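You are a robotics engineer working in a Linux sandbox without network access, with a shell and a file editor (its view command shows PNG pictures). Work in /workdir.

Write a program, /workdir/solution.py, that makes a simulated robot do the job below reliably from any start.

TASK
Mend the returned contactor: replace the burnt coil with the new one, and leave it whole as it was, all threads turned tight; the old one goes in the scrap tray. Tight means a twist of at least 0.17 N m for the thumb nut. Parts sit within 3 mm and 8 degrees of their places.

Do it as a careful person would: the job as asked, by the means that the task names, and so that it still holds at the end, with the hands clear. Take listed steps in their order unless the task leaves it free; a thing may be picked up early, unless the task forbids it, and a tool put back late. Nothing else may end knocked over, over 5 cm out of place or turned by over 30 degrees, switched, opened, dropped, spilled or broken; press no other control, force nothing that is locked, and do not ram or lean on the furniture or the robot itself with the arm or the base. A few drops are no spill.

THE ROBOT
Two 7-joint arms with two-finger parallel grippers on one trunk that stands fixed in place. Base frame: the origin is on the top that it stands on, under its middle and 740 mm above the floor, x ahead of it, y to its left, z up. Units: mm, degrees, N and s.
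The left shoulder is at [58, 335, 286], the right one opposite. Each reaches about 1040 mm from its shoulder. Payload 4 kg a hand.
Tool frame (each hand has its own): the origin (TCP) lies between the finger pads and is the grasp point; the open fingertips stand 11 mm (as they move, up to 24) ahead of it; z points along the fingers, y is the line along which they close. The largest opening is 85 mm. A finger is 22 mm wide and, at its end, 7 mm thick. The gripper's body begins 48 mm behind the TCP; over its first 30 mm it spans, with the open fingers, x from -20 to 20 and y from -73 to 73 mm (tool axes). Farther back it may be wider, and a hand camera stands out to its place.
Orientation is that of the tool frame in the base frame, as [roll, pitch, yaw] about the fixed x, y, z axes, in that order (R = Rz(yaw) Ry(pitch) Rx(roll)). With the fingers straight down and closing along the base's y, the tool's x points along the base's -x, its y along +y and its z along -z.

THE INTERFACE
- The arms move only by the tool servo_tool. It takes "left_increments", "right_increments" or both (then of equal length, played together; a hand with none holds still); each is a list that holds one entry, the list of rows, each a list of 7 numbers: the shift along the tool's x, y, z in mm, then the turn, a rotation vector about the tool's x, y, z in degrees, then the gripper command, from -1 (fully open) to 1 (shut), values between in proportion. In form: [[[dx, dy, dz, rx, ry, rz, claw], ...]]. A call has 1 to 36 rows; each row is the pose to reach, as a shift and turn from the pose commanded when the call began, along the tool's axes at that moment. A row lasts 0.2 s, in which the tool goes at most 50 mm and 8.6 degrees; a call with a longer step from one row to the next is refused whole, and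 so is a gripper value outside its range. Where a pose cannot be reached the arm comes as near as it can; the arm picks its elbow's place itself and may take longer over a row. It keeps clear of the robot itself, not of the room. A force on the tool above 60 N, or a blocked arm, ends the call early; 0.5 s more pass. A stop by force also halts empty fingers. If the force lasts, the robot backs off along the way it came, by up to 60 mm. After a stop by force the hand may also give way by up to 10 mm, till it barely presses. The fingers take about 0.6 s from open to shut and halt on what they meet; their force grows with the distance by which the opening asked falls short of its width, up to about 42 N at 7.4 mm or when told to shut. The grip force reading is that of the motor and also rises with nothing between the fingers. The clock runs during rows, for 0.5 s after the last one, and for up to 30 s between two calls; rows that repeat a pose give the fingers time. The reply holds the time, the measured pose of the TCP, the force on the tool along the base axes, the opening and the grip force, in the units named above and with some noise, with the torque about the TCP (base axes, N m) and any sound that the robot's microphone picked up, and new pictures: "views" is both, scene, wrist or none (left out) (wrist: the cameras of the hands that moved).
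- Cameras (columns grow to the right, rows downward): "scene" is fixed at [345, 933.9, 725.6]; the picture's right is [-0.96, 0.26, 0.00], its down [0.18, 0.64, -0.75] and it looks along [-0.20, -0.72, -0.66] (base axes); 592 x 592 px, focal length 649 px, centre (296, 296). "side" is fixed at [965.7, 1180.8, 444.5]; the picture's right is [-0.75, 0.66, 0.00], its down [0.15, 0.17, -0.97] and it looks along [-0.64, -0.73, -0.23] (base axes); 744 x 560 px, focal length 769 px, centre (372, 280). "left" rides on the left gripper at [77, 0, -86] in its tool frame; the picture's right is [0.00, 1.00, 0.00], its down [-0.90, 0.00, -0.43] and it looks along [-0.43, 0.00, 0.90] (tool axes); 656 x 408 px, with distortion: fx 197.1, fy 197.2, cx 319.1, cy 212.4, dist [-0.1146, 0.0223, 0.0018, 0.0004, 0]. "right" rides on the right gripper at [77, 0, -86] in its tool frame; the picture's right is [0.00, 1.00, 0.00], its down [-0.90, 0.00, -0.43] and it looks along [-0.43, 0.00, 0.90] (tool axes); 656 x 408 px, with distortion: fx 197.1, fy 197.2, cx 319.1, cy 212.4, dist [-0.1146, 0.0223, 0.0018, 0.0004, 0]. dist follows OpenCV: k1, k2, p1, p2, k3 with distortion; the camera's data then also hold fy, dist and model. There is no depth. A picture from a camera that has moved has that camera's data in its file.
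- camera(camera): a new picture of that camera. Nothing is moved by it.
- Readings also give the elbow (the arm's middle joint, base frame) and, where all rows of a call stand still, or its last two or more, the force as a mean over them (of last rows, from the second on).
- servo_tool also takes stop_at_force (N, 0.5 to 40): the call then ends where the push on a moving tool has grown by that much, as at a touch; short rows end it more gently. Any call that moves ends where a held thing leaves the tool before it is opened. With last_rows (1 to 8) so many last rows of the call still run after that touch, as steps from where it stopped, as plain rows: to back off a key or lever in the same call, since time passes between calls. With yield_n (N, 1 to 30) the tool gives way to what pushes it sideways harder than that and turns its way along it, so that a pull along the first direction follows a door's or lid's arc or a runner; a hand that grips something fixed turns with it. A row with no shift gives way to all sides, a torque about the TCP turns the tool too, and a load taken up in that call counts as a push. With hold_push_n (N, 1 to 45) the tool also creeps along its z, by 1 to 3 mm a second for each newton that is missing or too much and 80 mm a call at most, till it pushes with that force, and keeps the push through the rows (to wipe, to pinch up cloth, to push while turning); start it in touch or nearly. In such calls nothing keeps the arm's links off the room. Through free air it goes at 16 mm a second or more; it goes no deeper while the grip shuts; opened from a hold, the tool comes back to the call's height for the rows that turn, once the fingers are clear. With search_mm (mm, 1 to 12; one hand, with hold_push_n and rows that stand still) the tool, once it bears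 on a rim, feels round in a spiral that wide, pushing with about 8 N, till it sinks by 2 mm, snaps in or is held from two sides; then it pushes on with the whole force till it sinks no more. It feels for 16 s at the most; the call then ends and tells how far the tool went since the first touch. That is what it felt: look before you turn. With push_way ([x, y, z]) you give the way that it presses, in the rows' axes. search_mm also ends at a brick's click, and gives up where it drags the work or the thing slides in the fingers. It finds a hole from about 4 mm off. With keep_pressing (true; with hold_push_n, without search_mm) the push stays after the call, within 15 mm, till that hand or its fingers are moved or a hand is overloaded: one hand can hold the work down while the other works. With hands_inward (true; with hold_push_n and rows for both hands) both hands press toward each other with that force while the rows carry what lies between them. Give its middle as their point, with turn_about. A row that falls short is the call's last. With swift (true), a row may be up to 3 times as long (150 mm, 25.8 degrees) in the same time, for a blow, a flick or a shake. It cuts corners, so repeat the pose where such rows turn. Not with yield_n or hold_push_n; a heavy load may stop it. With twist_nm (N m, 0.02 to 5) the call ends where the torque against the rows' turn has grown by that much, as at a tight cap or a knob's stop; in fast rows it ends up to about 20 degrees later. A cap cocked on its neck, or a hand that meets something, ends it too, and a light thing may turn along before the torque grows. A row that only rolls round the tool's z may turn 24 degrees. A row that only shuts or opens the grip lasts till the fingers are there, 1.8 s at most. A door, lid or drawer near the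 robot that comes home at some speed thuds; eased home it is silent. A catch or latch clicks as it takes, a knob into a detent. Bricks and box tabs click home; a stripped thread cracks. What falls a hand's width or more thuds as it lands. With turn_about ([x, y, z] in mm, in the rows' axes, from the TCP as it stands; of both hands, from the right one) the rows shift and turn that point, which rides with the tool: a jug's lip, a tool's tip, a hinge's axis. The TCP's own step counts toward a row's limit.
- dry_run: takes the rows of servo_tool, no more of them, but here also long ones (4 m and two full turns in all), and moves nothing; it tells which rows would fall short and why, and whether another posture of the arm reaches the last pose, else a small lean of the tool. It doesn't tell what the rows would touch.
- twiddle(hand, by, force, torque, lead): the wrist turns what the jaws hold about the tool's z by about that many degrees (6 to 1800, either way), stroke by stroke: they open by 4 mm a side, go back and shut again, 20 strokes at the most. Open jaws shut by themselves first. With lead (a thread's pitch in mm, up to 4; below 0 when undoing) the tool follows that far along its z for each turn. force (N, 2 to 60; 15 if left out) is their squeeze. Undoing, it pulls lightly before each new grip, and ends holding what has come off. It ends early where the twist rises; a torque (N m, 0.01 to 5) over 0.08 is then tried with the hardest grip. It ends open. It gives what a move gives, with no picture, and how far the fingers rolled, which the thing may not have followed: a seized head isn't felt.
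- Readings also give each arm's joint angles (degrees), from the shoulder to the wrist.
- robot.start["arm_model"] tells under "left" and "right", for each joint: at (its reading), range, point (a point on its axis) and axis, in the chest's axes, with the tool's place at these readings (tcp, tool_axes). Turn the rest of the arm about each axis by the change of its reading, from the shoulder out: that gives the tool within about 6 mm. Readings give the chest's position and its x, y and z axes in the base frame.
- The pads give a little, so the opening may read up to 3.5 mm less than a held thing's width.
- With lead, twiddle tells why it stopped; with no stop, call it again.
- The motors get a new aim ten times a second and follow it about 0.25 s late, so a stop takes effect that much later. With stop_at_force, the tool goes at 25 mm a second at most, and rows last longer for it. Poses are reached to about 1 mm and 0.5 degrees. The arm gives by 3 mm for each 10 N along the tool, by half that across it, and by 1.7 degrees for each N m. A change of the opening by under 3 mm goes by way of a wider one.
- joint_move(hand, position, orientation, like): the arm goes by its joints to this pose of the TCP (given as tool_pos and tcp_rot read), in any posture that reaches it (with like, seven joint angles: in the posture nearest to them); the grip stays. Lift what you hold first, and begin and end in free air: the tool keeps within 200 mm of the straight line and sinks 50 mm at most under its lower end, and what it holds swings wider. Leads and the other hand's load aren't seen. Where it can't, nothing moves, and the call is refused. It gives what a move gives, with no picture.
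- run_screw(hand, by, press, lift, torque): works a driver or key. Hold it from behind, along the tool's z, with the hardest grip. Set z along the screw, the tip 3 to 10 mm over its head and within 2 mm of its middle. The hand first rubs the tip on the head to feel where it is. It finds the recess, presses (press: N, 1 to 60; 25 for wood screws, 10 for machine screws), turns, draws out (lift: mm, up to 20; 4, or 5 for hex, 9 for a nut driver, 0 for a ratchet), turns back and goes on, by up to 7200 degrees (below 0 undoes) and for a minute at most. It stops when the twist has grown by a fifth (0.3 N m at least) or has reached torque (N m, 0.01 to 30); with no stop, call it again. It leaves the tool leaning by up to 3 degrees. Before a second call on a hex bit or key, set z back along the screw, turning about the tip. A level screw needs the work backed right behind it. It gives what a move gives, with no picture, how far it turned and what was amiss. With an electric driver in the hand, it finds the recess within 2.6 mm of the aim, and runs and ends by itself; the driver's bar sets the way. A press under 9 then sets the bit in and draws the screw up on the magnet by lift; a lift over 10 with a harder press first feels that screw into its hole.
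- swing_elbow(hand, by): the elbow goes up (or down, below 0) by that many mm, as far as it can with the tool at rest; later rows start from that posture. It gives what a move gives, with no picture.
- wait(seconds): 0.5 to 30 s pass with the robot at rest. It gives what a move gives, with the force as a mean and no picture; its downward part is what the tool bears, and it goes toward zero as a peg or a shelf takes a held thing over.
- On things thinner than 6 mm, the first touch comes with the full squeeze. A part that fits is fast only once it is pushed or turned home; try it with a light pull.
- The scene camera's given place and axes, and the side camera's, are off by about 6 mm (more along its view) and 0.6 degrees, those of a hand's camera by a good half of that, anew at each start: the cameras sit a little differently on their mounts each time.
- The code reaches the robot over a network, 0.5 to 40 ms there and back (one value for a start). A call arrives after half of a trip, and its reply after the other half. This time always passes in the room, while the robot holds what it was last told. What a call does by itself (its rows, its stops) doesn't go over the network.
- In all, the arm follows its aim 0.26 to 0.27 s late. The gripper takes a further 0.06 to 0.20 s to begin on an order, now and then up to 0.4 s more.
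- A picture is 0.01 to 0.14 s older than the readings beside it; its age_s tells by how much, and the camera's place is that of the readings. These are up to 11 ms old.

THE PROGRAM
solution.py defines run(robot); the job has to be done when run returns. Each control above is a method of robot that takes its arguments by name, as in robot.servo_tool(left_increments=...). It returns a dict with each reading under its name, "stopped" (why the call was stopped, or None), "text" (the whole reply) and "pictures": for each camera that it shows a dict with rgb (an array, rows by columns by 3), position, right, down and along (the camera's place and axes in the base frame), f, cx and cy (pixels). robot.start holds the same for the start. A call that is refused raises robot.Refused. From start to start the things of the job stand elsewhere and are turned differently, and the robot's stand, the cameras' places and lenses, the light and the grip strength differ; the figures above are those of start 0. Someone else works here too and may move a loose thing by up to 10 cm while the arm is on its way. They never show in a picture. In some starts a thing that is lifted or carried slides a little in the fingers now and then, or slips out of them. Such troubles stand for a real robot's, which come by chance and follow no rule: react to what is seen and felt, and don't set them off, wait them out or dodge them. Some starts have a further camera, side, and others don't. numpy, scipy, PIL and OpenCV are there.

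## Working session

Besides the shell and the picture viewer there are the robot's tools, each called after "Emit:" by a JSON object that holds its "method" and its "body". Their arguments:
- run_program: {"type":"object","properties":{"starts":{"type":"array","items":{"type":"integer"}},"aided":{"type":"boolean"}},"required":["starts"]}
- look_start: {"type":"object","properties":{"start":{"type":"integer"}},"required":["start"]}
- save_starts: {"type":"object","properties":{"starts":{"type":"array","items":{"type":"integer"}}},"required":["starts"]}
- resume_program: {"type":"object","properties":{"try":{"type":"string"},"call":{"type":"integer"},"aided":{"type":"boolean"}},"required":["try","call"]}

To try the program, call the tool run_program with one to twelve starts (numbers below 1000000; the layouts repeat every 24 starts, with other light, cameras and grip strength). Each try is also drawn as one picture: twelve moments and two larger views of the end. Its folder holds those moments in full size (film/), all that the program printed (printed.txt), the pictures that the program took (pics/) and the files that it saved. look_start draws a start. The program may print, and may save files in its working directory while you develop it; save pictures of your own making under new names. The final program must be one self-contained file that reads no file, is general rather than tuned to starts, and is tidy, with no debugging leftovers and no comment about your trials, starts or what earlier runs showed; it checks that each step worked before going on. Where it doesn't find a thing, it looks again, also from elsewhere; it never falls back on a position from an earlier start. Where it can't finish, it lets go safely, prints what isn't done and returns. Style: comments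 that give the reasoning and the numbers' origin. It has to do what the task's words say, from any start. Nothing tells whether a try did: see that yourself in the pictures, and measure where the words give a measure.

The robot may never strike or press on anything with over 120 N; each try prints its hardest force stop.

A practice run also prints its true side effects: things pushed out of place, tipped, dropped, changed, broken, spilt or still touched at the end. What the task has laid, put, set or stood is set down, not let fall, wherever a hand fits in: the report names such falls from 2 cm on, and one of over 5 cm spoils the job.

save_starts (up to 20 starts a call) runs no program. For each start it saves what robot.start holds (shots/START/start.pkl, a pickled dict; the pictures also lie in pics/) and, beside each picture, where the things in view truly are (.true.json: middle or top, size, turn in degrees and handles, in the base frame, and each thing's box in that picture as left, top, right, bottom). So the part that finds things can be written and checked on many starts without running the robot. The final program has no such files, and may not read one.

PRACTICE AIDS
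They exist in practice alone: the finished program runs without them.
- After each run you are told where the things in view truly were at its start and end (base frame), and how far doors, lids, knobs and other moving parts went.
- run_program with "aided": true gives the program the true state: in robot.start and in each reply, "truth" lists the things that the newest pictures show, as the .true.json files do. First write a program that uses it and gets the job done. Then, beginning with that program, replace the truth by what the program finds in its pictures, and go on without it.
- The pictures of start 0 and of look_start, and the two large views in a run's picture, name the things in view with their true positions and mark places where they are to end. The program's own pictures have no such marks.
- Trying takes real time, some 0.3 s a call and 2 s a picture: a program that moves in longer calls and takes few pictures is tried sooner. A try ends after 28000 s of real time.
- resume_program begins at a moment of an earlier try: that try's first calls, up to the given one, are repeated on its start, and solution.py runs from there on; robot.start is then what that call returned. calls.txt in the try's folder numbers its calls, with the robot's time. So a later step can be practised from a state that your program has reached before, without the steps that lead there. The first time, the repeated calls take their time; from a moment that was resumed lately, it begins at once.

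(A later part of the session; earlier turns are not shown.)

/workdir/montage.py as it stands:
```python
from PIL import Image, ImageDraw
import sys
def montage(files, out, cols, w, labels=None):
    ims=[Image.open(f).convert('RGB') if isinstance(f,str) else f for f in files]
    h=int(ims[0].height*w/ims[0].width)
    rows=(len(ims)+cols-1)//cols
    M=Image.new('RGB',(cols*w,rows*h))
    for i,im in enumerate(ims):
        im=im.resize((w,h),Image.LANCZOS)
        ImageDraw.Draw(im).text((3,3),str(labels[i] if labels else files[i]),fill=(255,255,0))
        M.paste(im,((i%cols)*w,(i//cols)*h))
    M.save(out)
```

```bash
cd /workdir; cat > sv.py <<'E'
import sys,pickle,glob
from montage import *
S=pickle.load(open(glob.glob(f'runs/{sys.argv[1]}_*/shots.pkl')[0],'rb'))
if len(sys.argv)==2: print([(i,s['tag']) for i,s in enumerate(S)]); sys.exit()
I=[int(i) for i in sys.argv[2].split(',')]
box=tuple(map(int,sys.argv[3:7]))
montage([Image.fromarray(S[i]['pic']['rgb']).crop(box) for i in I],'pics/m.png',int(sys.argv[8]),int(sys.argv[7]),[f"{i} {S[i]['tag']}" for i in I])
E
python3 sv.py 011; python3 sv.py 011 38,40,41,42,43,44,45,46,47,48,49,50 250 165 390 305 420 4
```

```text
[(0, 'whole'), (1, 'whole'), (2, 'whole'), (3, 'whole'), (4, 'nut'), (5, 'nutheld'), (6, 'pull'), (7, 'nutheld'), (8, 'nutpark'), (9, 'nutpark'), (10, 'nut'), (11, 'pull'), (12, 'nutheld'), (13, 'nutpark'), (14, 'nutpark'), (15, 'nonuts'), (16, 'headheld'), (17, 'headheld'), (18, 'headpark'), (19, 'headpark'), (20, 'arm'), (21, 'arm'), (22, 'arm'), (23, 'armheld'), (24, 'armheld'), (25, 'armheld'), (26, 'armheld'), (27, 'armpark'), (28, 'armpark'), (29, 'armpark'), (30, 'burnt'), (31, 'burnt'), (32, 'burnt'), (33, 'burntheld'), (34, 'burntheld'), (35, 'burntpark'), (36, 'burntpark'), (37, 'empty'),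 (38, 'empty'), (39, 'empty'), (40, 'empty'), (41, 'new'), (42, 'new'), (43, 'new'), (44, 'newheld'), (45, 'new'), (46, 'new'), (47, 'newheld'), (48, 'newheld'), (49, 'newheld'), (50, 'newin'), (51, 'newin'), (52, 'armheld'), (53, 'armheld'), (54, 'armin'), (55, 'armin'), (56, 'headheld'), (57, 'headheld')]
```

View /workdir/pics/m.png

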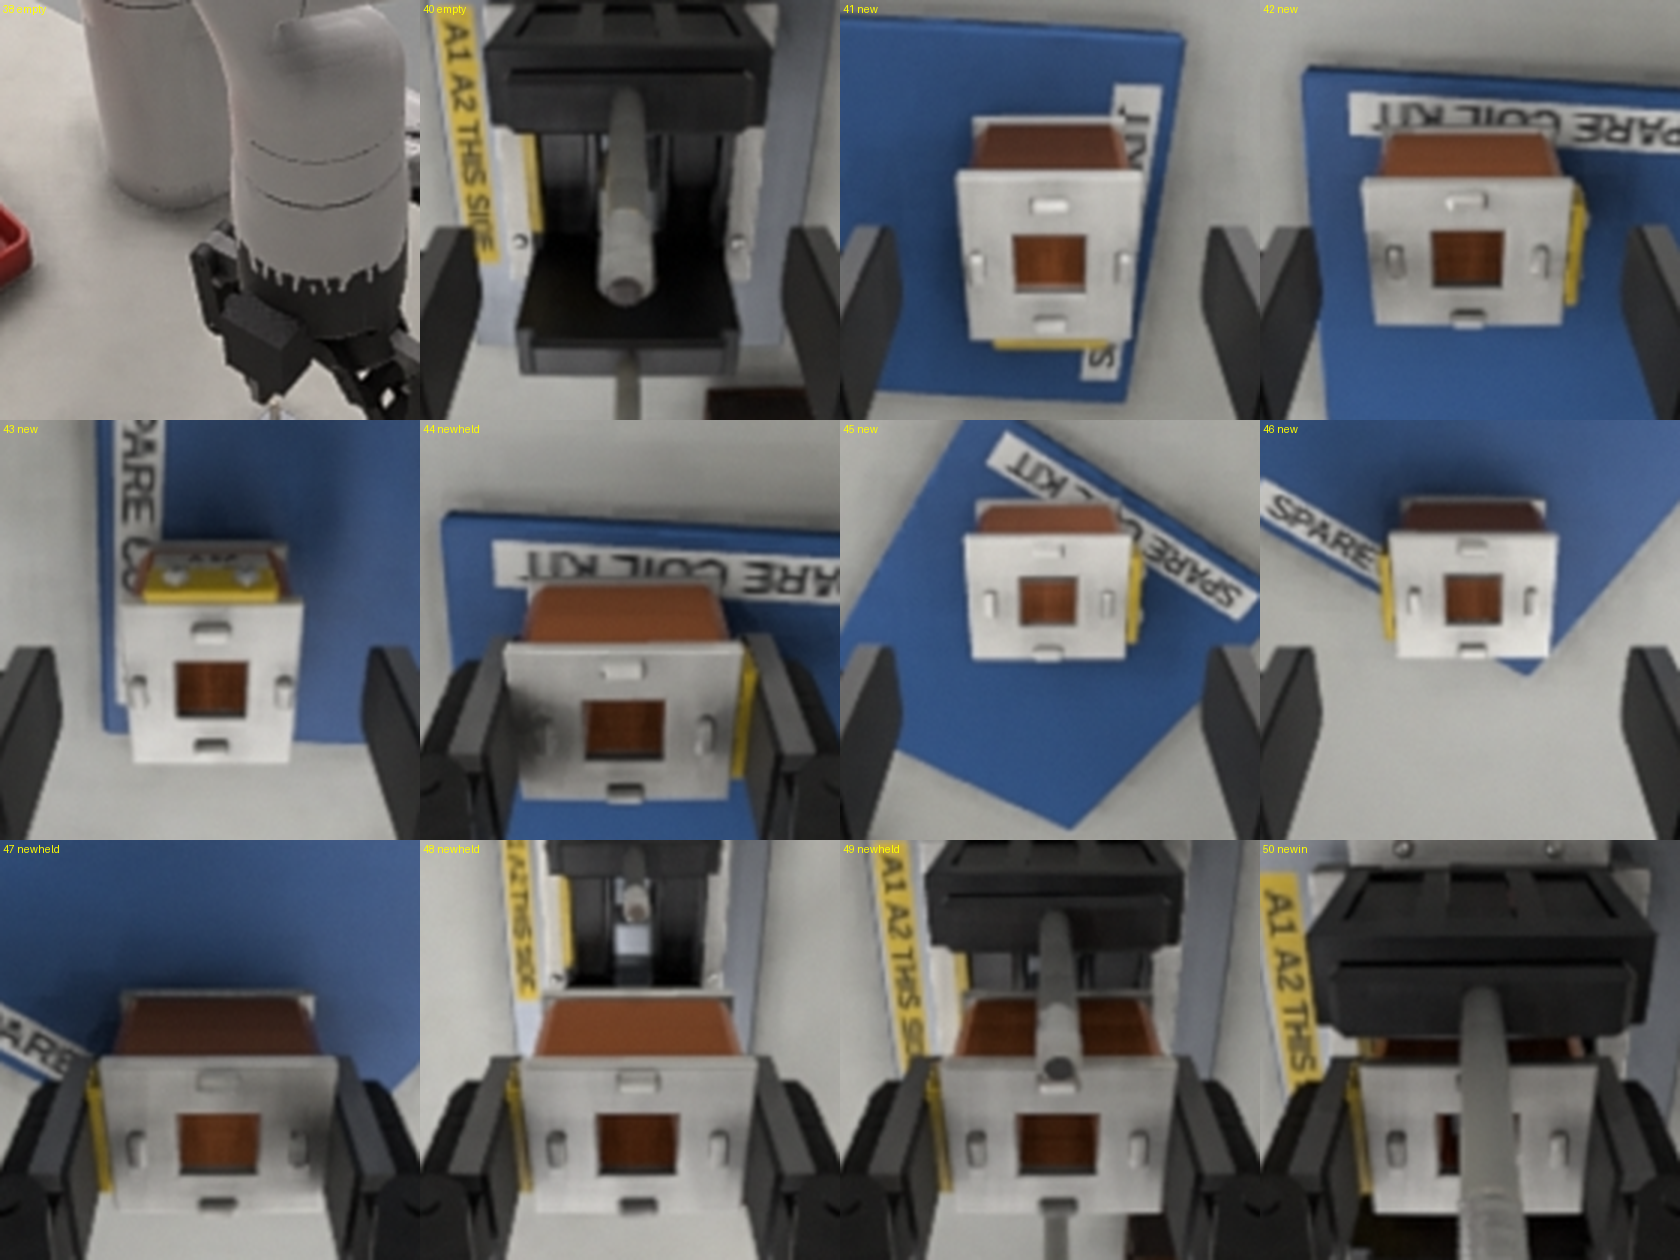

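```bash
cd /workdir; python3 sv.py 011 4,5,7,8,9,22,23,24,27,28,29,37,32,33,35,53 250 165 390 305 420 4
```

```text
(no output)
```

View /workdir/pics/m.png

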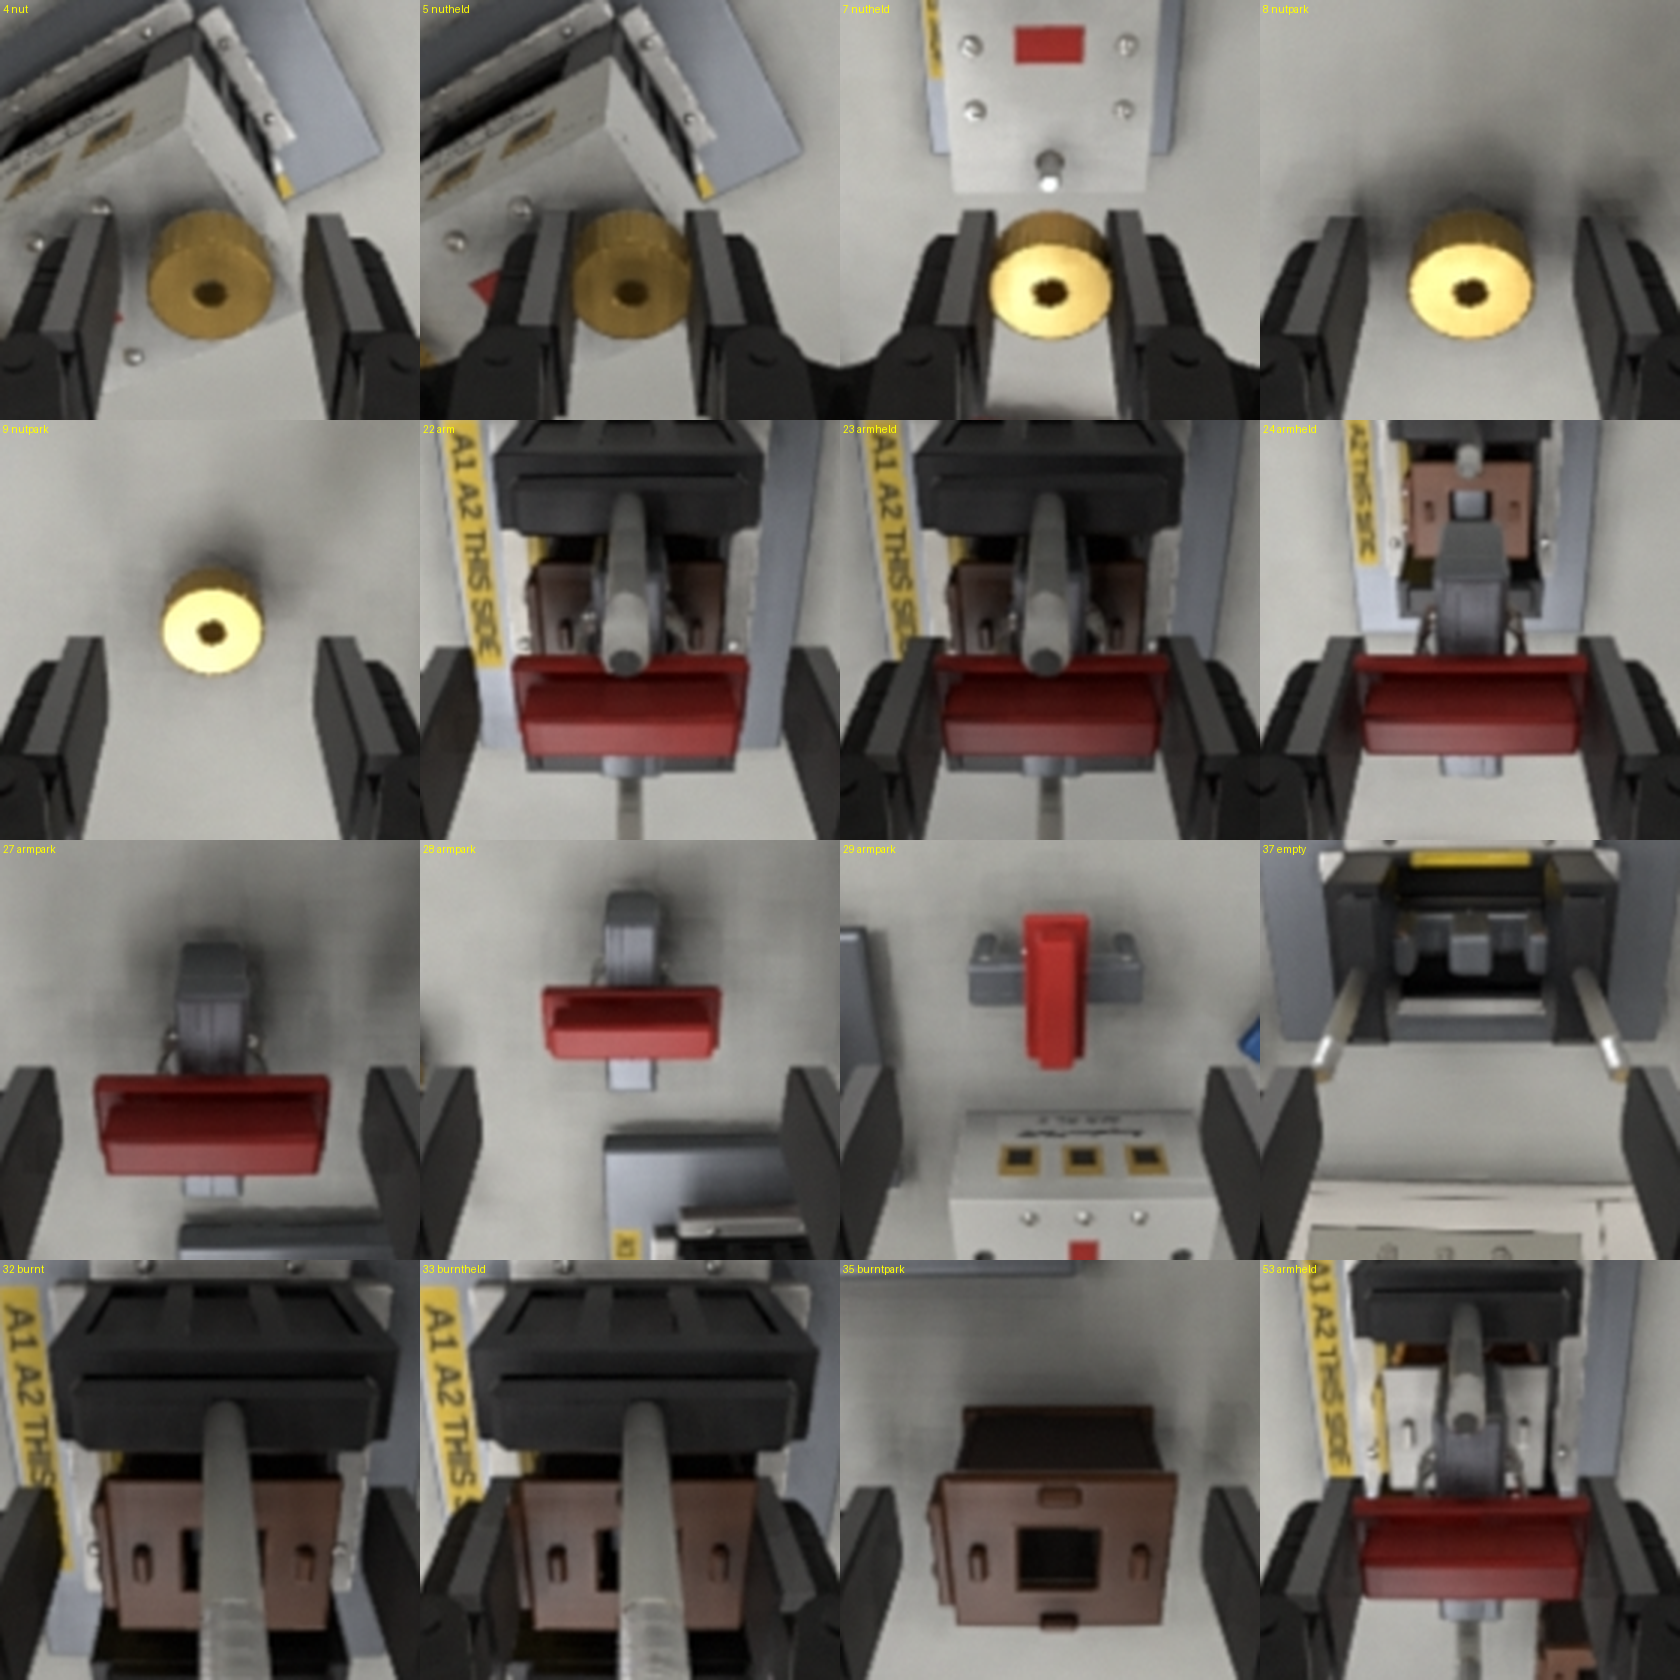

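```bash
cd /workdir; ls -la; ls runs; ls src; cat devlib.py; cat src/a_head.py
```

```text
total 64
drwxr-xr-x  8 agent agent 4096 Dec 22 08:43 .
drwxr-xr-x 22 root  root  4096 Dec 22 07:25 ..
drwxr-xr-x  2 agent agent 4096 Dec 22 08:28 __pycache__
-rw-r--r--  1 agent agent  860 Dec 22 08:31 ana.py
-rw-r--r--  1 agent agent 2633 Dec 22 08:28 devlib.py
-rw-r--r--  1 agent agent  610 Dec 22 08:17 mm.py
-rw-r--r--  1 agent agent  515 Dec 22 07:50 montage.py
drwxr-xr-x  2 agent agent 4096 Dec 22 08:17 pics
drwxr-xr-x 11 agent agent 4096 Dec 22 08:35 runs
drwxr-xr-x 25 agent agent 4096 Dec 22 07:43 shots
-rw-r--r--  1 agent agent 6999 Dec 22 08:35 solution.py
drwxr-xr-x  2 agent agent 4096 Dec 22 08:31 src
drwxr-xr-x  3 agent agent 4096 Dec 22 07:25 start0
-rw-r--r--  1 agent agent  424 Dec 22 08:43 sv.py
-rw-r--r--  1 agent agent 1915 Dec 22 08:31 t_overlay.py
003_start1
004_start1
005_start1
006_start1
007_start1
008_start1
009_start1
010_start0
011_start6
a_head.py
import numpy as np, os, json
from scipy.spatial.transform import Rotation as Rot
np.set_printoptions(precision=1,suppress=True)
def down(psi):
    c,s=np.cos(np.radians(psi)),np.sin(np.radians(psi))
    return np.array([[c,s,0],[s,-c,0],[0,0,-1.]])
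STD=('t','stopped','pictures','text','truth','chest position','chest axes')
class Hand:
    def __init__(s,robot,name,rd,claw=-1):
        s.r=robot;s.n=name;s.rd=rd;s.claw=claw;s.sync()
    def sync(s): s.cp,s.cR=s.pose()
    def pose(s):
        return np.array(s.rd[s.n+'_tool_pos']),Rot.from_euler('xyz',s.rd[s.n+'_tcp_rot'],degrees=True).as_matrix()
    def show(s,tag=''):
        r=s.rd;n=s.n
        extra={k:v for k,v in r.items() if k not in STD and not k.startswith(('left_','right_','arm_model')) and 'allow' not in k}
        print(tag,'t',r['t'],'p',r[n+'_tool_pos'],r[n+'_tcp_rot'],'F',r[n+'_ft_force'],'T',r[n+'_ft_torque'],'w',r[n+'_grip_width'],r[n+'_grip_force'],'q',np.array(r[n+'_joint angles']).round().astype(int),(r['stopped'] or '')[:70],{k:str(v)[:150] for k,v in extra.items() if not k.startswith('stopped in')} or '')
    def truth(s,*names):
        for t in s.rd.get('truth',[]):
            if 'centre' in t and (not names or any(n in t['name'] for n in names)): print('     ',t['name'],t['centre'],t['size'],t['yaw'],t['tilt'],t['foot_top_z'])
    def rows(s,p,R,step=40,claw=None):
        p0,R0=s.cp,s.cR
        d=R0.T@(np.array(p)-p0); w=Rot.from_matrix(R0.T@R).as_rotvec(degrees=True)
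        n=int(max(1,np.ceil(np.linalg.norm(d)/step),np.ceil(np.linalg.norm(w)/8)))
        if claw is not None: s.claw=claw
        return [[*map(float,d*k/n),*map(float,w*k/n),s.claw] for k in range(1,n+1)]
    def go(s,p,R=None,step=40,claw=None,hold=1,tag='go',**kw):
        if R is None: R=s.cR
        rows=s.rows(p,R,step,claw)
        s.rd=s.r.servo_tool(**{s.n+'_increments':[rows+[rows[-1]]*hold]},**kw)
        s.cp,s.cR=np.array(p,float),R
        if s.rd['stopped'] or 'hold_push_n' in kw or 'yield_n' in kw: s.sync()
        elif np.linalg.norm(s.pose()[0]-s.cp)>6: s.show('SHORT'); print(s.rd['text'][-300:]); raise SystemExit
        s.show(tag)
        return s.rd
    def fine(s,p,R=None,n=3,**kw):
        if R is None: R=s.cR
        for i in range(n):
            m,M=s.pose(); e=np.array(p)-m
            if np.abs(e).max()<0.25: break
            s.go(s.cp+e,R@M.T@s.cR,tag='fine',hold=0)
    def grip(s,w=None,claw=None,**kw):
        if claw is None: claw=1-2*w/85
        return s.go(s.cp,s.cR,claw=float(claw),hold=1,tag='grip',**kw)
    def call(s,name,**kw):
        s.rd=getattr(s.r,name)(**kw); s.sync(); s.show(name); return s.rd
import numpy as np
import cv2
from scipy.optimize import least_squares
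from scipy.spatial.transform import Rotation

UP = np.array([0.0, 0.0, 1.0])


def unit(v):
    return np.asarray(v, float) / np.linalg.norm(v)


def wrap(angle):
    return (angle + 180.0) % 360.0 - 180.0


def rot(rotvec_deg):
    return cv2.Rodrigues(np.radians(np.asarray(rotvec_deg, float)))[0]


def rotvec(R):
    return Rotation.from_matrix(R).as_rotvec(degrees=True)


def frame(p=(0, 0, 0), R=None, yaw=0.0):
    """A pose as a 4x4 matrix."""
    T = np.eye(4)
    T[:3, :3] = rot([0, 0, yaw]) if R is None else R
    T[:3, 3] = p
    return T


def inv(T):
    return frame(-T[:3, :3].T @ T[:3, 3], T[:3, :3].T)


def apply(T, points):
    return np.asarray(points, float) @ T[:3, :3].T + T[:3, 3]
```

```bash
cd /workdir; cat solution.py; cat ana.py montage.py mm.py sv.py t_overlay.py
```

```text
import sys,time; sys.path.insert(0,'/workdir')
from devlib import *
import pickle
def run(robot):
    L=Hand(robot,'left',robot.start)
    shots=[]
    def shot(tag,cam='left'):
        r=robot.camera(camera=cam); L.rd['truth']=r['truth']
        shots.append(dict(tag=tag,pic=r['pictures'][cam],pose=L.pose(),w=L.rd['left_grip_width'],truth=r['truth']))
        pickle.dump(shots,open('shots.pkl','wb'))
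    C=np.array([364.3,378.2,0]);a=np.radians(-135);RC=np.array([[np.cos(a),-np.sin(a),0],[np.sin(a),np.cos(a),0],[0,0,1]])
    W=lambda x,y,z:C+RC@[x,y,z]
    cl=lambda w:1-2*w/85
    def touch(z,step=1.0,f=3):
        p=L.cp.copy();p[2]=z;R=L.cR
        L.go(p,step=step,stop_at_force=f,tag='touch')
        m=L.pose()[0]; L.cp=np.array([p[0],p[1],m[2]]) if L.rd['stopped'] else p; L.cR=R
    def rows(rs,**kw):
        L.rd=robot.servo_tool(left_increments=[rs],**kw); L.show('rows')
    def stroke(sign,back=True,w=18,**kw):
        g=cl(w);rs=[[0,0,0,0,0,0,g]]+[[0,0,sign*24*k/360,0,0,sign*24.*k,g] for k in range(1,10)]
        rs.append(rs[-1]);dz=sign*0.6
        if back:
            rs+=[[0,0,dz,0,0,sign*216.,cl(34)]]+[[0,0,dz,0,0,sign*24.*k,cl(34)] for k in range(8,-1,-1)]; L.claw=cl(34)
        else: L.claw=g; L.cR=L.cR@Rot.from_euler('z',sign*216,degrees=True).as_matrix()
        rows(rs,**kw); L.cp=L.cp-[0,0,dz]
    L.go(W(0,0,200),down(135));shot('whole')
    L.go(W(0,0,150),down(135));shot('whole')
    L.go(W(0,0,150),down(45));shot('whole')
    L.go(W(0,0,150),down(-45));shot('whole')
    park={1:W(-50,-125,0),-1:W(-110,-125,0)}
    for s in (1,-1):
        L.go(W(34*s,0,160),down(-75),claw=cl(40)); L.go(W(34*s,0,127),step=12); shot('nut')
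        if s==1:
            L.grip(claw=1); shot('nutheld')
            for k in range(1,9): L.go(L.cp,down(-75+2*k),hold=1,tag='loosen')
            L.grip(34); L.go(L.cp,down(-75))
        for k in range(10): stroke(-1)
        L.grip(18); L.go(L.cp+[0,0,.5],down(35)); L.go(L.cp+[0,0,6],step=.5,stop_at_force=3); shot('pull'); L.truth('nut')
        assert not L.rd['stopped']
        L.go(W(34*s,0,165),down(45)); L.grip(claw=1); shot('nutheld')
        L.go(park[s]+[0,0,165]); L.go(park[s]+[0,0,35]); touch(15); L.grip(45); shot('nutpark'); L.truth('nut'); park[s][2]=L.pose()[0][2]
        L.go(L.cp+[0,0,30]); shot('nutpark'); L.go(L.cp+[0,0,110])
    HP=W(-150,50,0);AP=W(-140,-45,0);BP=W(130,50,0)
    L.go(W(0,0,150),down(45),claw=-1);shot('nonuts');L.go(W(0,0,92),step=15);L.grip(claw=1);shot('headheld');hp=L.pose();print('HP',hp[0])
    L.go(W(0,0,165),step=6);shot('headheld');L.go(HP+[0,0,165]);L.go(HP+[0,0,44]);touch(25);L.grip(85);shot('headpark');L.truth('head');HP[2]=L.pose()[0][2]
    L.go(HP+[0,0,50]);shot('headpark');L.go(HP+[0,0,130])
    L.go(W(0,0,150),down(135),claw=cl(65));shot('arm');L.go(W(0,0,150),down(45));shot('arm');L.go(W(0,0,89),step=15);shot('arm');L.grip(claw=1);shot('armheld');L.truth('arma')
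    L.go(W(0,0,105),step=3);L.go(W(0,0,170),step=10);shot('armheld');shot('armheld','side');shot('armheld','scene');L.go(AP+[0,0,170]);L.go(AP+[0,0,48]);touch(30);L.grip(65);shot('armpark');L.truth('arma');AP[2]=L.pose()[0][2]
    L.go(AP+[0,0,40],step=10);shot('armpark');L.go(AP+[0,0,60],down(135));shot('armpark');L.go(AP+[0,0,130])
    L.go(W(0,0,140),down(135));shot('burnt');L.go(W(0,0,140),down(45));shot('burnt');L.go(W(0,-1.5,58),step=15);shot('burnt');L.grip(claw=1);shot('burntheld');L.truth('burnt')
    L.go(W(0,-1.5,95),step=3);L.go(W(0,0,160),step=10);shot('burntheld');L.go(BP+[0,0,160]);L.go(BP+[0,0,42]);touch(20);L.grip(65);shot('burntpark');L.truth('burnt');L.go(BP+[0,0,80]);shot('burntpark');L.go(BP+[0,0,160])
    L.go(W(0,0,140),down(135));shot('empty');shot('empty','side');L.go(W(0,0,140),down(45));shot('empty');L.go(W(0,0,80),step=15);shot('empty');L.go(W(0,0,160))
    N=np.array([525,639,0.])
    L.go(N+[0,0,160],down(106))
    for psi in (196,106,16):
        L.go(N+[0,0,55],down(psi));shot('new')
    L.go(N+[0,0,55],down(106));L.go(N+[0,0,41],step=5);L.grip(claw=1);shot('newheld');L.truth('new')
    # coil yaw 106 -> -135 (=225): tool 106 -> 225 is beyond the wrist, so set down turned and take it the other way
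    L.go(N+[0,0,60],step=5);L.go(N+[0,0,60],down(136));touch(25);L.grip(65);L.go(L.cp+[0,0,50]);shot('new');L.truth('new')
    L.go(L.cp,down(46));L.go(L.cp,down(-44));shot('new');L.go(N+[0,0,41],step=10);L.grip(claw=1);shot('newheld');L.truth('new')
    L.go(N+[0,0,160]);L.go(W(0,-1.5,160),down(45));shot('newheld');L.truth('new');L.go(W(0,-1.5,95),step=15);shot('newheld');touch(50,step=1.5,f=4);shot('newin');L.truth('new')
    if L.pose()[0][2]>61:
        L.go(L.cp,hold=2,hold_push_n=8,search_mm=4); print(L.rd['text'][-300:]); shot('newin');L.truth('new'); L.cR=down(45)
    L.grip(60);L.go(W(0,0,140),step=10);shot('newin');L.truth('new','hous');L.go(W(0,0,170))
    L.go(AP*[1,1,0]+[0,0,170],claw=cl(65));L.go(AP,step=20);L.grip(claw=1);shot('armheld');L.truth('arma');L.go(AP*[1,1,0]+[0,0,170],step=20)
    L.go(W(0,0,170));L.go(W(0,0,110),step=15);shot('armheld');L.truth('arma');touch(82,f=4);shot('armin');L.truth('arma')
    L.grip(60);L.go(W(0,0,150),step=10);shot('armin');L.truth('arma');L.go(W(0,0,170))
    L.go(HP*[1,1,0]+[0,0,170],claw=-1);L.go(HP,step=20);L.grip(claw=1);shot('headheld');L.go(HP*[1,1,0]+[0,0,165],step=20);L.go(W(0,0,165));shot('headheld');L.truth('head')
    touch(130,f=4);L.truth('head')
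    if L.pose()[0][2]>135:
        L.go(L.cp,hold=2,hold_push_n=8,search_mm=4); print(L.rd['text'][-300:]); L.cR=down(45)
    touch(110,step=2,f=6);touch(85,step=1,f=10);shot('headin');L.truth('head')
    L.grip(85);L.go(W(0,0,150),step=15);shot('headin');L.truth('head','arma')
    for s in (1,-1):
        L.go(W(0,0,165));L.go(park[s]*[1,1,0]+[0,0,165],claw=cl(45));L.go(park[s],step=20);L.grip(claw=1);shot('nutheld');L.go(park[s]*[1,1,0]+[0,0,165]);L.go(W(34*s,0,165),down(141));L.go(W(34*s,0,145),step=8);shot('nutheld');L.truth('nut')
        touch(125,step=.7,f=4);shot('nuton');L.truth('nut')
        if L.pose()[0][2]>137:
            L.go(L.cp,hold=2,hold_push_n=8,search_mm=4); print(L.rd['text'][-300:]); L.cR=down(141);shot('nuton');L.truth('nut')
        L.go(L.cp-[0,0,1])
        for k in range(9):
            stroke(1,twist_nm=.15)
            if k in(0,1,8): shot('nuton');L.truth('nut')
            if L.rd['stopped']: L.sync(); break
        else:
            L.grip(18)
            rows([[0,0,12*k/360,0,0,12.*k,L.claw] for k in range(1,19)],twist_nm=.08);L.sync()
            if not L.rd['stopped']:
                L.grip(34);L.go(L.cp,down(33));L.go(L.cp,down(141));L.grip(18)
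                rows([[0,0,12*k/360,0,0,12.*k,L.claw] for k in range(1,19)],twist_nm=.08);L.sync()
        shot('nuton');L.truth('nut')
        L.grip(claw=1)
        for k in range(25):
            L.go(L.cp,L.cR@Rot.from_euler('z',3,degrees=True).as_matrix(),hold=1,tag='tight')
            if abs(L.rd['left_ft_torque'][2])>.33: break
        L.grip(40);L.go(L.cp+[0,0,40]);shot('done');L.truth('nut')
import json,glob,pickle,numpy as np
def truth(s):
    T={}
    for f in glob.glob(f'shots/{s}/pics/*.true.json'):
        for t in json.load(open(f))['things']:
            if 'centre' in t: T[t['name']]=t
    return T
def start(s): return pickle.load(open(f'shots/{s}/start.pkl','rb'))
S=[s for s in range(24) if s!=15]
if __name__=='__main__':
  for s in S:
    T=truth(s); h=T['contact head']; c=np.array(h['centre'][:2]); a=np.radians(h['yaw']); R=np.array([[np.cos(a),np.sin(a)],[-np.sin(a),np.cos(a)]])
    o=f'{s:2d} '
    for n in ('coil change leaflet','new coil','spare coil kit board','scrap tray','yellow box'):
        if n in T: o+=f" {n[:6]} {str((R@(np.array(T[n]['centre'][:2])-c)).round().astype(int)):11s} {(T[n]['yaw']-h['yaw']+180)%360-180:5.0f}"
        else: o+=' '*25
    print(o, 'pole',(R@(-c)).round(), 'L',(R@([60,330]-c)).round())
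from PIL import Image, ImageDraw
import sys
def montage(files, out, cols, w, labels=None):
    ims=[Image.open(f).convert('RGB') if isinstance(f,str) else f for f in files]
    h=int(ims[0].height*w/ims[0].width)
    rows=(len(ims)+cols-1)//cols
    M=Image.new('RGB',(cols*w,rows*h))
    for i,im in enumerate(ims):
        im=im.resize((w,h),Image.LANCZOS)
        ImageDraw.Draw(im).text((3,3),str(labels[i] if labels else files[i]),fill=(255,255,0))
        M.paste(im,((i%cols)*w,(i//cols)*h))
    M.save(out)
import sys,glob
from montage import *
# usage: mm.py run cam [crop x0 y0 x1 y1] -> pics/m.png
run,cam=sys.argv[1:3]
d=glob.glob(f'runs/{run}_*')[0]
F=sorted(glob.glob(f'{d}/pics/*_{cam}.png'),key=lambda f:int(f.split('/')[-1].split('_')[0]))
sel=sys.argv[3] if len(sys.argv)>3 else ':'
F=eval(f'F[{sel}]') if ':' in sel else [F[int(i)] for i in sel.split(',')]
ims=[Image.open(f) for f in F]
w=656;cols=3
if len(sys.argv)>4:
    ims=[im.crop(tuple(map(int,sys.argv[4:8]))) for im in ims]
    w=int(sys.argv[8]);cols=int(sys.argv[9])
montage(ims,'pics/m.png',min(cols,len(ims)),w,[f.split('/')[-1] for f in F])
import sys,pickle,glob
from montage import *
S=pickle.load(open(glob.glob(f'runs/{sys.argv[1]}_*/shots.pkl')[0],'rb'))
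if len(sys.argv)==2: print([(i,s['tag']) for i,s in enumerate(S)]); sys.exit()
I=[int(i) for i in sys.argv[2].split(',')]
box=tuple(map(int,sys.argv[3:7]))
montage([Image.fromarray(S[i]['pic']['rgb']).crop(box) for i in I],'pics/m.png',int(sys.argv[8]),int(sys.argv[7]),[f"{i} {S[i]['tag']}" for i in I])
exec(open('src/a_head.py').read())
from ana import *
from montage import *
def fk(m,q):
    T=np.eye(4);pts=[]
    for p,a,at,qi in zip(m['point'],m['axis'],m['at'],q):
        pts.append(apply(T,p)); R=rot(unit(a)*(qi-at)); T=T@frame(np.array(p)-R@p,R)
    return np.array(pts)+[0,0,285.9], frame([0,0,285.9])@T@frame(m['tcp'],np.array(m['tool_axes']).T)
def proj(c,P):
    d=P-c['position']; z=d@c['along']; return np.stack([c['cx']+c['f']*(d@c['right'])/z,c['cy']+c['f']*(d@c['down'])/z],-1),z
def line(a,b,r,n): return [(*(np.array(a)*(1-t)+np.array(b)*t),r) for t in np.linspace(0,1,n)]
HAND=np.array(line([0,0,-75],[0,0,-310],46,7)+[(83,0,-100,24),(60,0,-112,14),(-45,0,-80,22),(-45,0,-100,22),(65,25,-152,24),(65,-25,-152,24)]+
  [(0,s*y,z,r) for s in(1,-1) for y,z,r in((46,2,12),(48,-14,12),(55,-35,18),(56,-58,18),(45,-78,20))])
POLE=np.array(line([0,0,25],[0,0,60],48,2)+line([-70,0,100],[55,0,100],32,5)+line([0,0,100],[-150,0,900],22,20))
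ims=[]
for s,cam in ((0,'scene'),(0,'side'),(8,'side'),(14,'scene'),(13,'scene'),(5,'scene')):
    d=start(s);c=d['pictures'][cam];im=cv2.resize(c['rgb'],None,fx=1.5,fy=1.5)
    sp=[POLE]
    for h in('left','right'):
        J,T=fk(d['arm_model'][h],d[h+'_joint angles'])
        sp.append(np.c_[apply(T,HAND[:,:3]),HAND[:,3]])
        sp.append(np.array(line([*J[0][:2],40],J[1],48,6)+line(J[1],J[3],50,8)+line(J[3],J[5],45,7)))
    sp=np.vstack(sp);uv,z=proj(c,sp[:,:3])
    for u,zz,r in zip(uv,z,sp[:,3]):
        if zz>50: cv2.circle(im,tuple((u*1.5).round().astype(int).tolist()),int(1.5*r*c['f']/zz),(0,255,0),1)
    ims.append(Image.fromarray(im[:840,:888] if cam=='scene' else im[:840,150:1038]))
montage(ims,'pics/m.png',3,660,['']*6)
m=start(1)['arm_model']['left']
for q,p in (([12.5, 47.9, 54.2, 106.2, -49.4, 52.7, -114.8],[479.8, 492.4, 60.7]),([44.0, 26.8, 71.4, 127.2, -34.3, 49.2, -175.7],[363.8, 376.4, 140.9])):
    print(fk(m,q)[1][:3,3]-p)
```

View /workdir/start0/pics/000_scene.png

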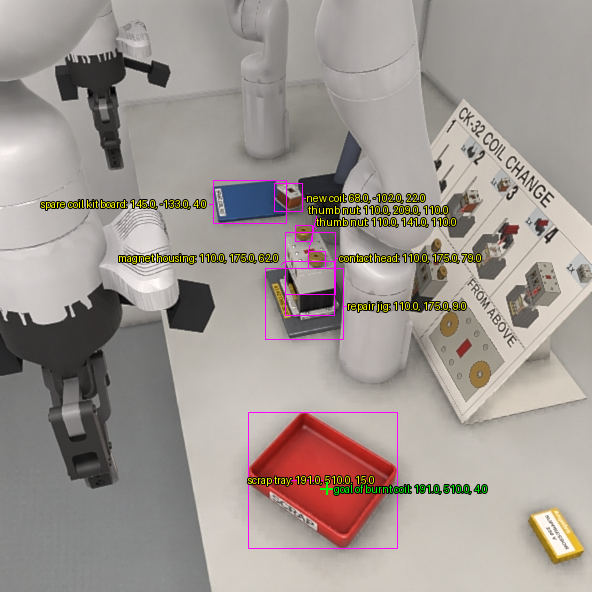

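View /workdir/start0/pics/000_side.png

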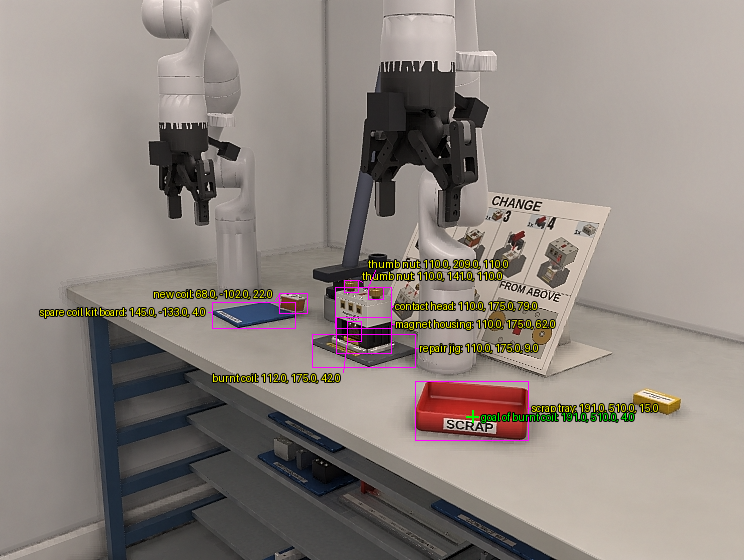

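```bash
cd /workdir; python3 sv.py 011 0,1,2,3,4,5 0 0 656 408 656 3; cat runs/011_start6/printed.txt | tail -30; ls runs/011_start6
```

```text
grip t 360.2 p [364.4, 378.6, 89.7] [179.8, 0.2, 44.8] F [0.1, 1.4, 0.9] T [-0.01, 0.0, -0.02] w 60.1 0.0 q [-31  25 -28 129  22  31 -58]  
go t 362.4 p [363.8, 377.8, 149.8] [179.8, 0.2, 44.8] F [0.0, 0.3, -0.6] T [-0.03, 0.02, -0.03] w 60.1 0.0 q [-37  17 -33 124  13  43 -50]  
      sprung armature [365.0, 379.0, 70.0] [52.0, 46.0, 42.0] -135.0 0 [49.0, 91.0]
go t 363.4 p [363.5, 377.9, 170.3] [179.8, 0.2, 44.8] F [-0.2, 0.0, -0.1] T [-0.02, -0.02, 0.03] w 60.1 0.0 q [-38  14 -34 122  11  47 -47]  
go t 364.9 p [506.0, 448.6, 169.8] [-179.8, -0.1, 44.8] F [0.6, -0.1, 0.1] T [0.0, 0.0, -0.02] w 84.8 0.1 q [-34  32 -29  95  18  58 -46]  
go t 367.1 p [505.6, 448.2, 36.1] [-179.8, -0.1, 44.8] F [-0.1, 0.6, 0.2] T [0.0, -0.02, 0.0] w 84.8 0.1 q [-30  44 -23 102  26  39 -53]  
grip t 369.0 p [505.5, 448.3, 36.3] [-179.9, -0.2, 44.8] F [0.0, 0.2, -0.3] T [-0.05, -0.01, 0.02] w 55.8 34.7 q [-30  44 -23 102  26  38 -53]  
go t 371.2 p [504.7, 449.4, 165.2] [-179.9, -0.2, 44.8] F [0.3, 0.2, -1.3] T [0.01, 0.0, -0.01] w 55.8 34.8 q [-35  32 -30  95  19  57 -47]  
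go t 373.3 p [363.1, 376.7, 167.9] [179.9, 0.2, 44.8] F [0.7, 0.5, 0.0] T [0.0, -0.01, 0.02] w 0.0 24.4 q [-38  14 -34 122  11  46 -48] stopped in row 5 (left hand): the held thing left the tool; the comman 
      contact head [455.0, 490.0, 23.0] [88.0, 56.0, 46.0] 158.0 180 [0.0, 46.0]
Traceback (most recent call last):
  File "solution.py", line 70, in run
    touch(130,f=4);L.truth('head')
    ~~~~~^^^^^^^^^
  File "solution.py", line 16, in touch
    L.go(p,step=step,stop_at_force=f,tag='touch')
    ~~~~^^^^^^^^^^^^^^^^^^^^^^^^^^^^^^^^^^^^^^^^^
  File "/workdir/devlib.py", line 30, in go
    s.rd=s.r.servo_tool(**{s.n+'_increments':[rows+[rows[-1]]*hold]},**kw)
         ~~~~~~~~~~~~~~^^^^^^^^^^^^^^^^^^^^^^^^^^^^^^^^^^^^^^^^^^^^^^^^^^^
Refused: the rows must be a list of 1 to 36 entries
calls.txt
film
film.png
pics
printed.txt
shots.pkl
solution.py
```

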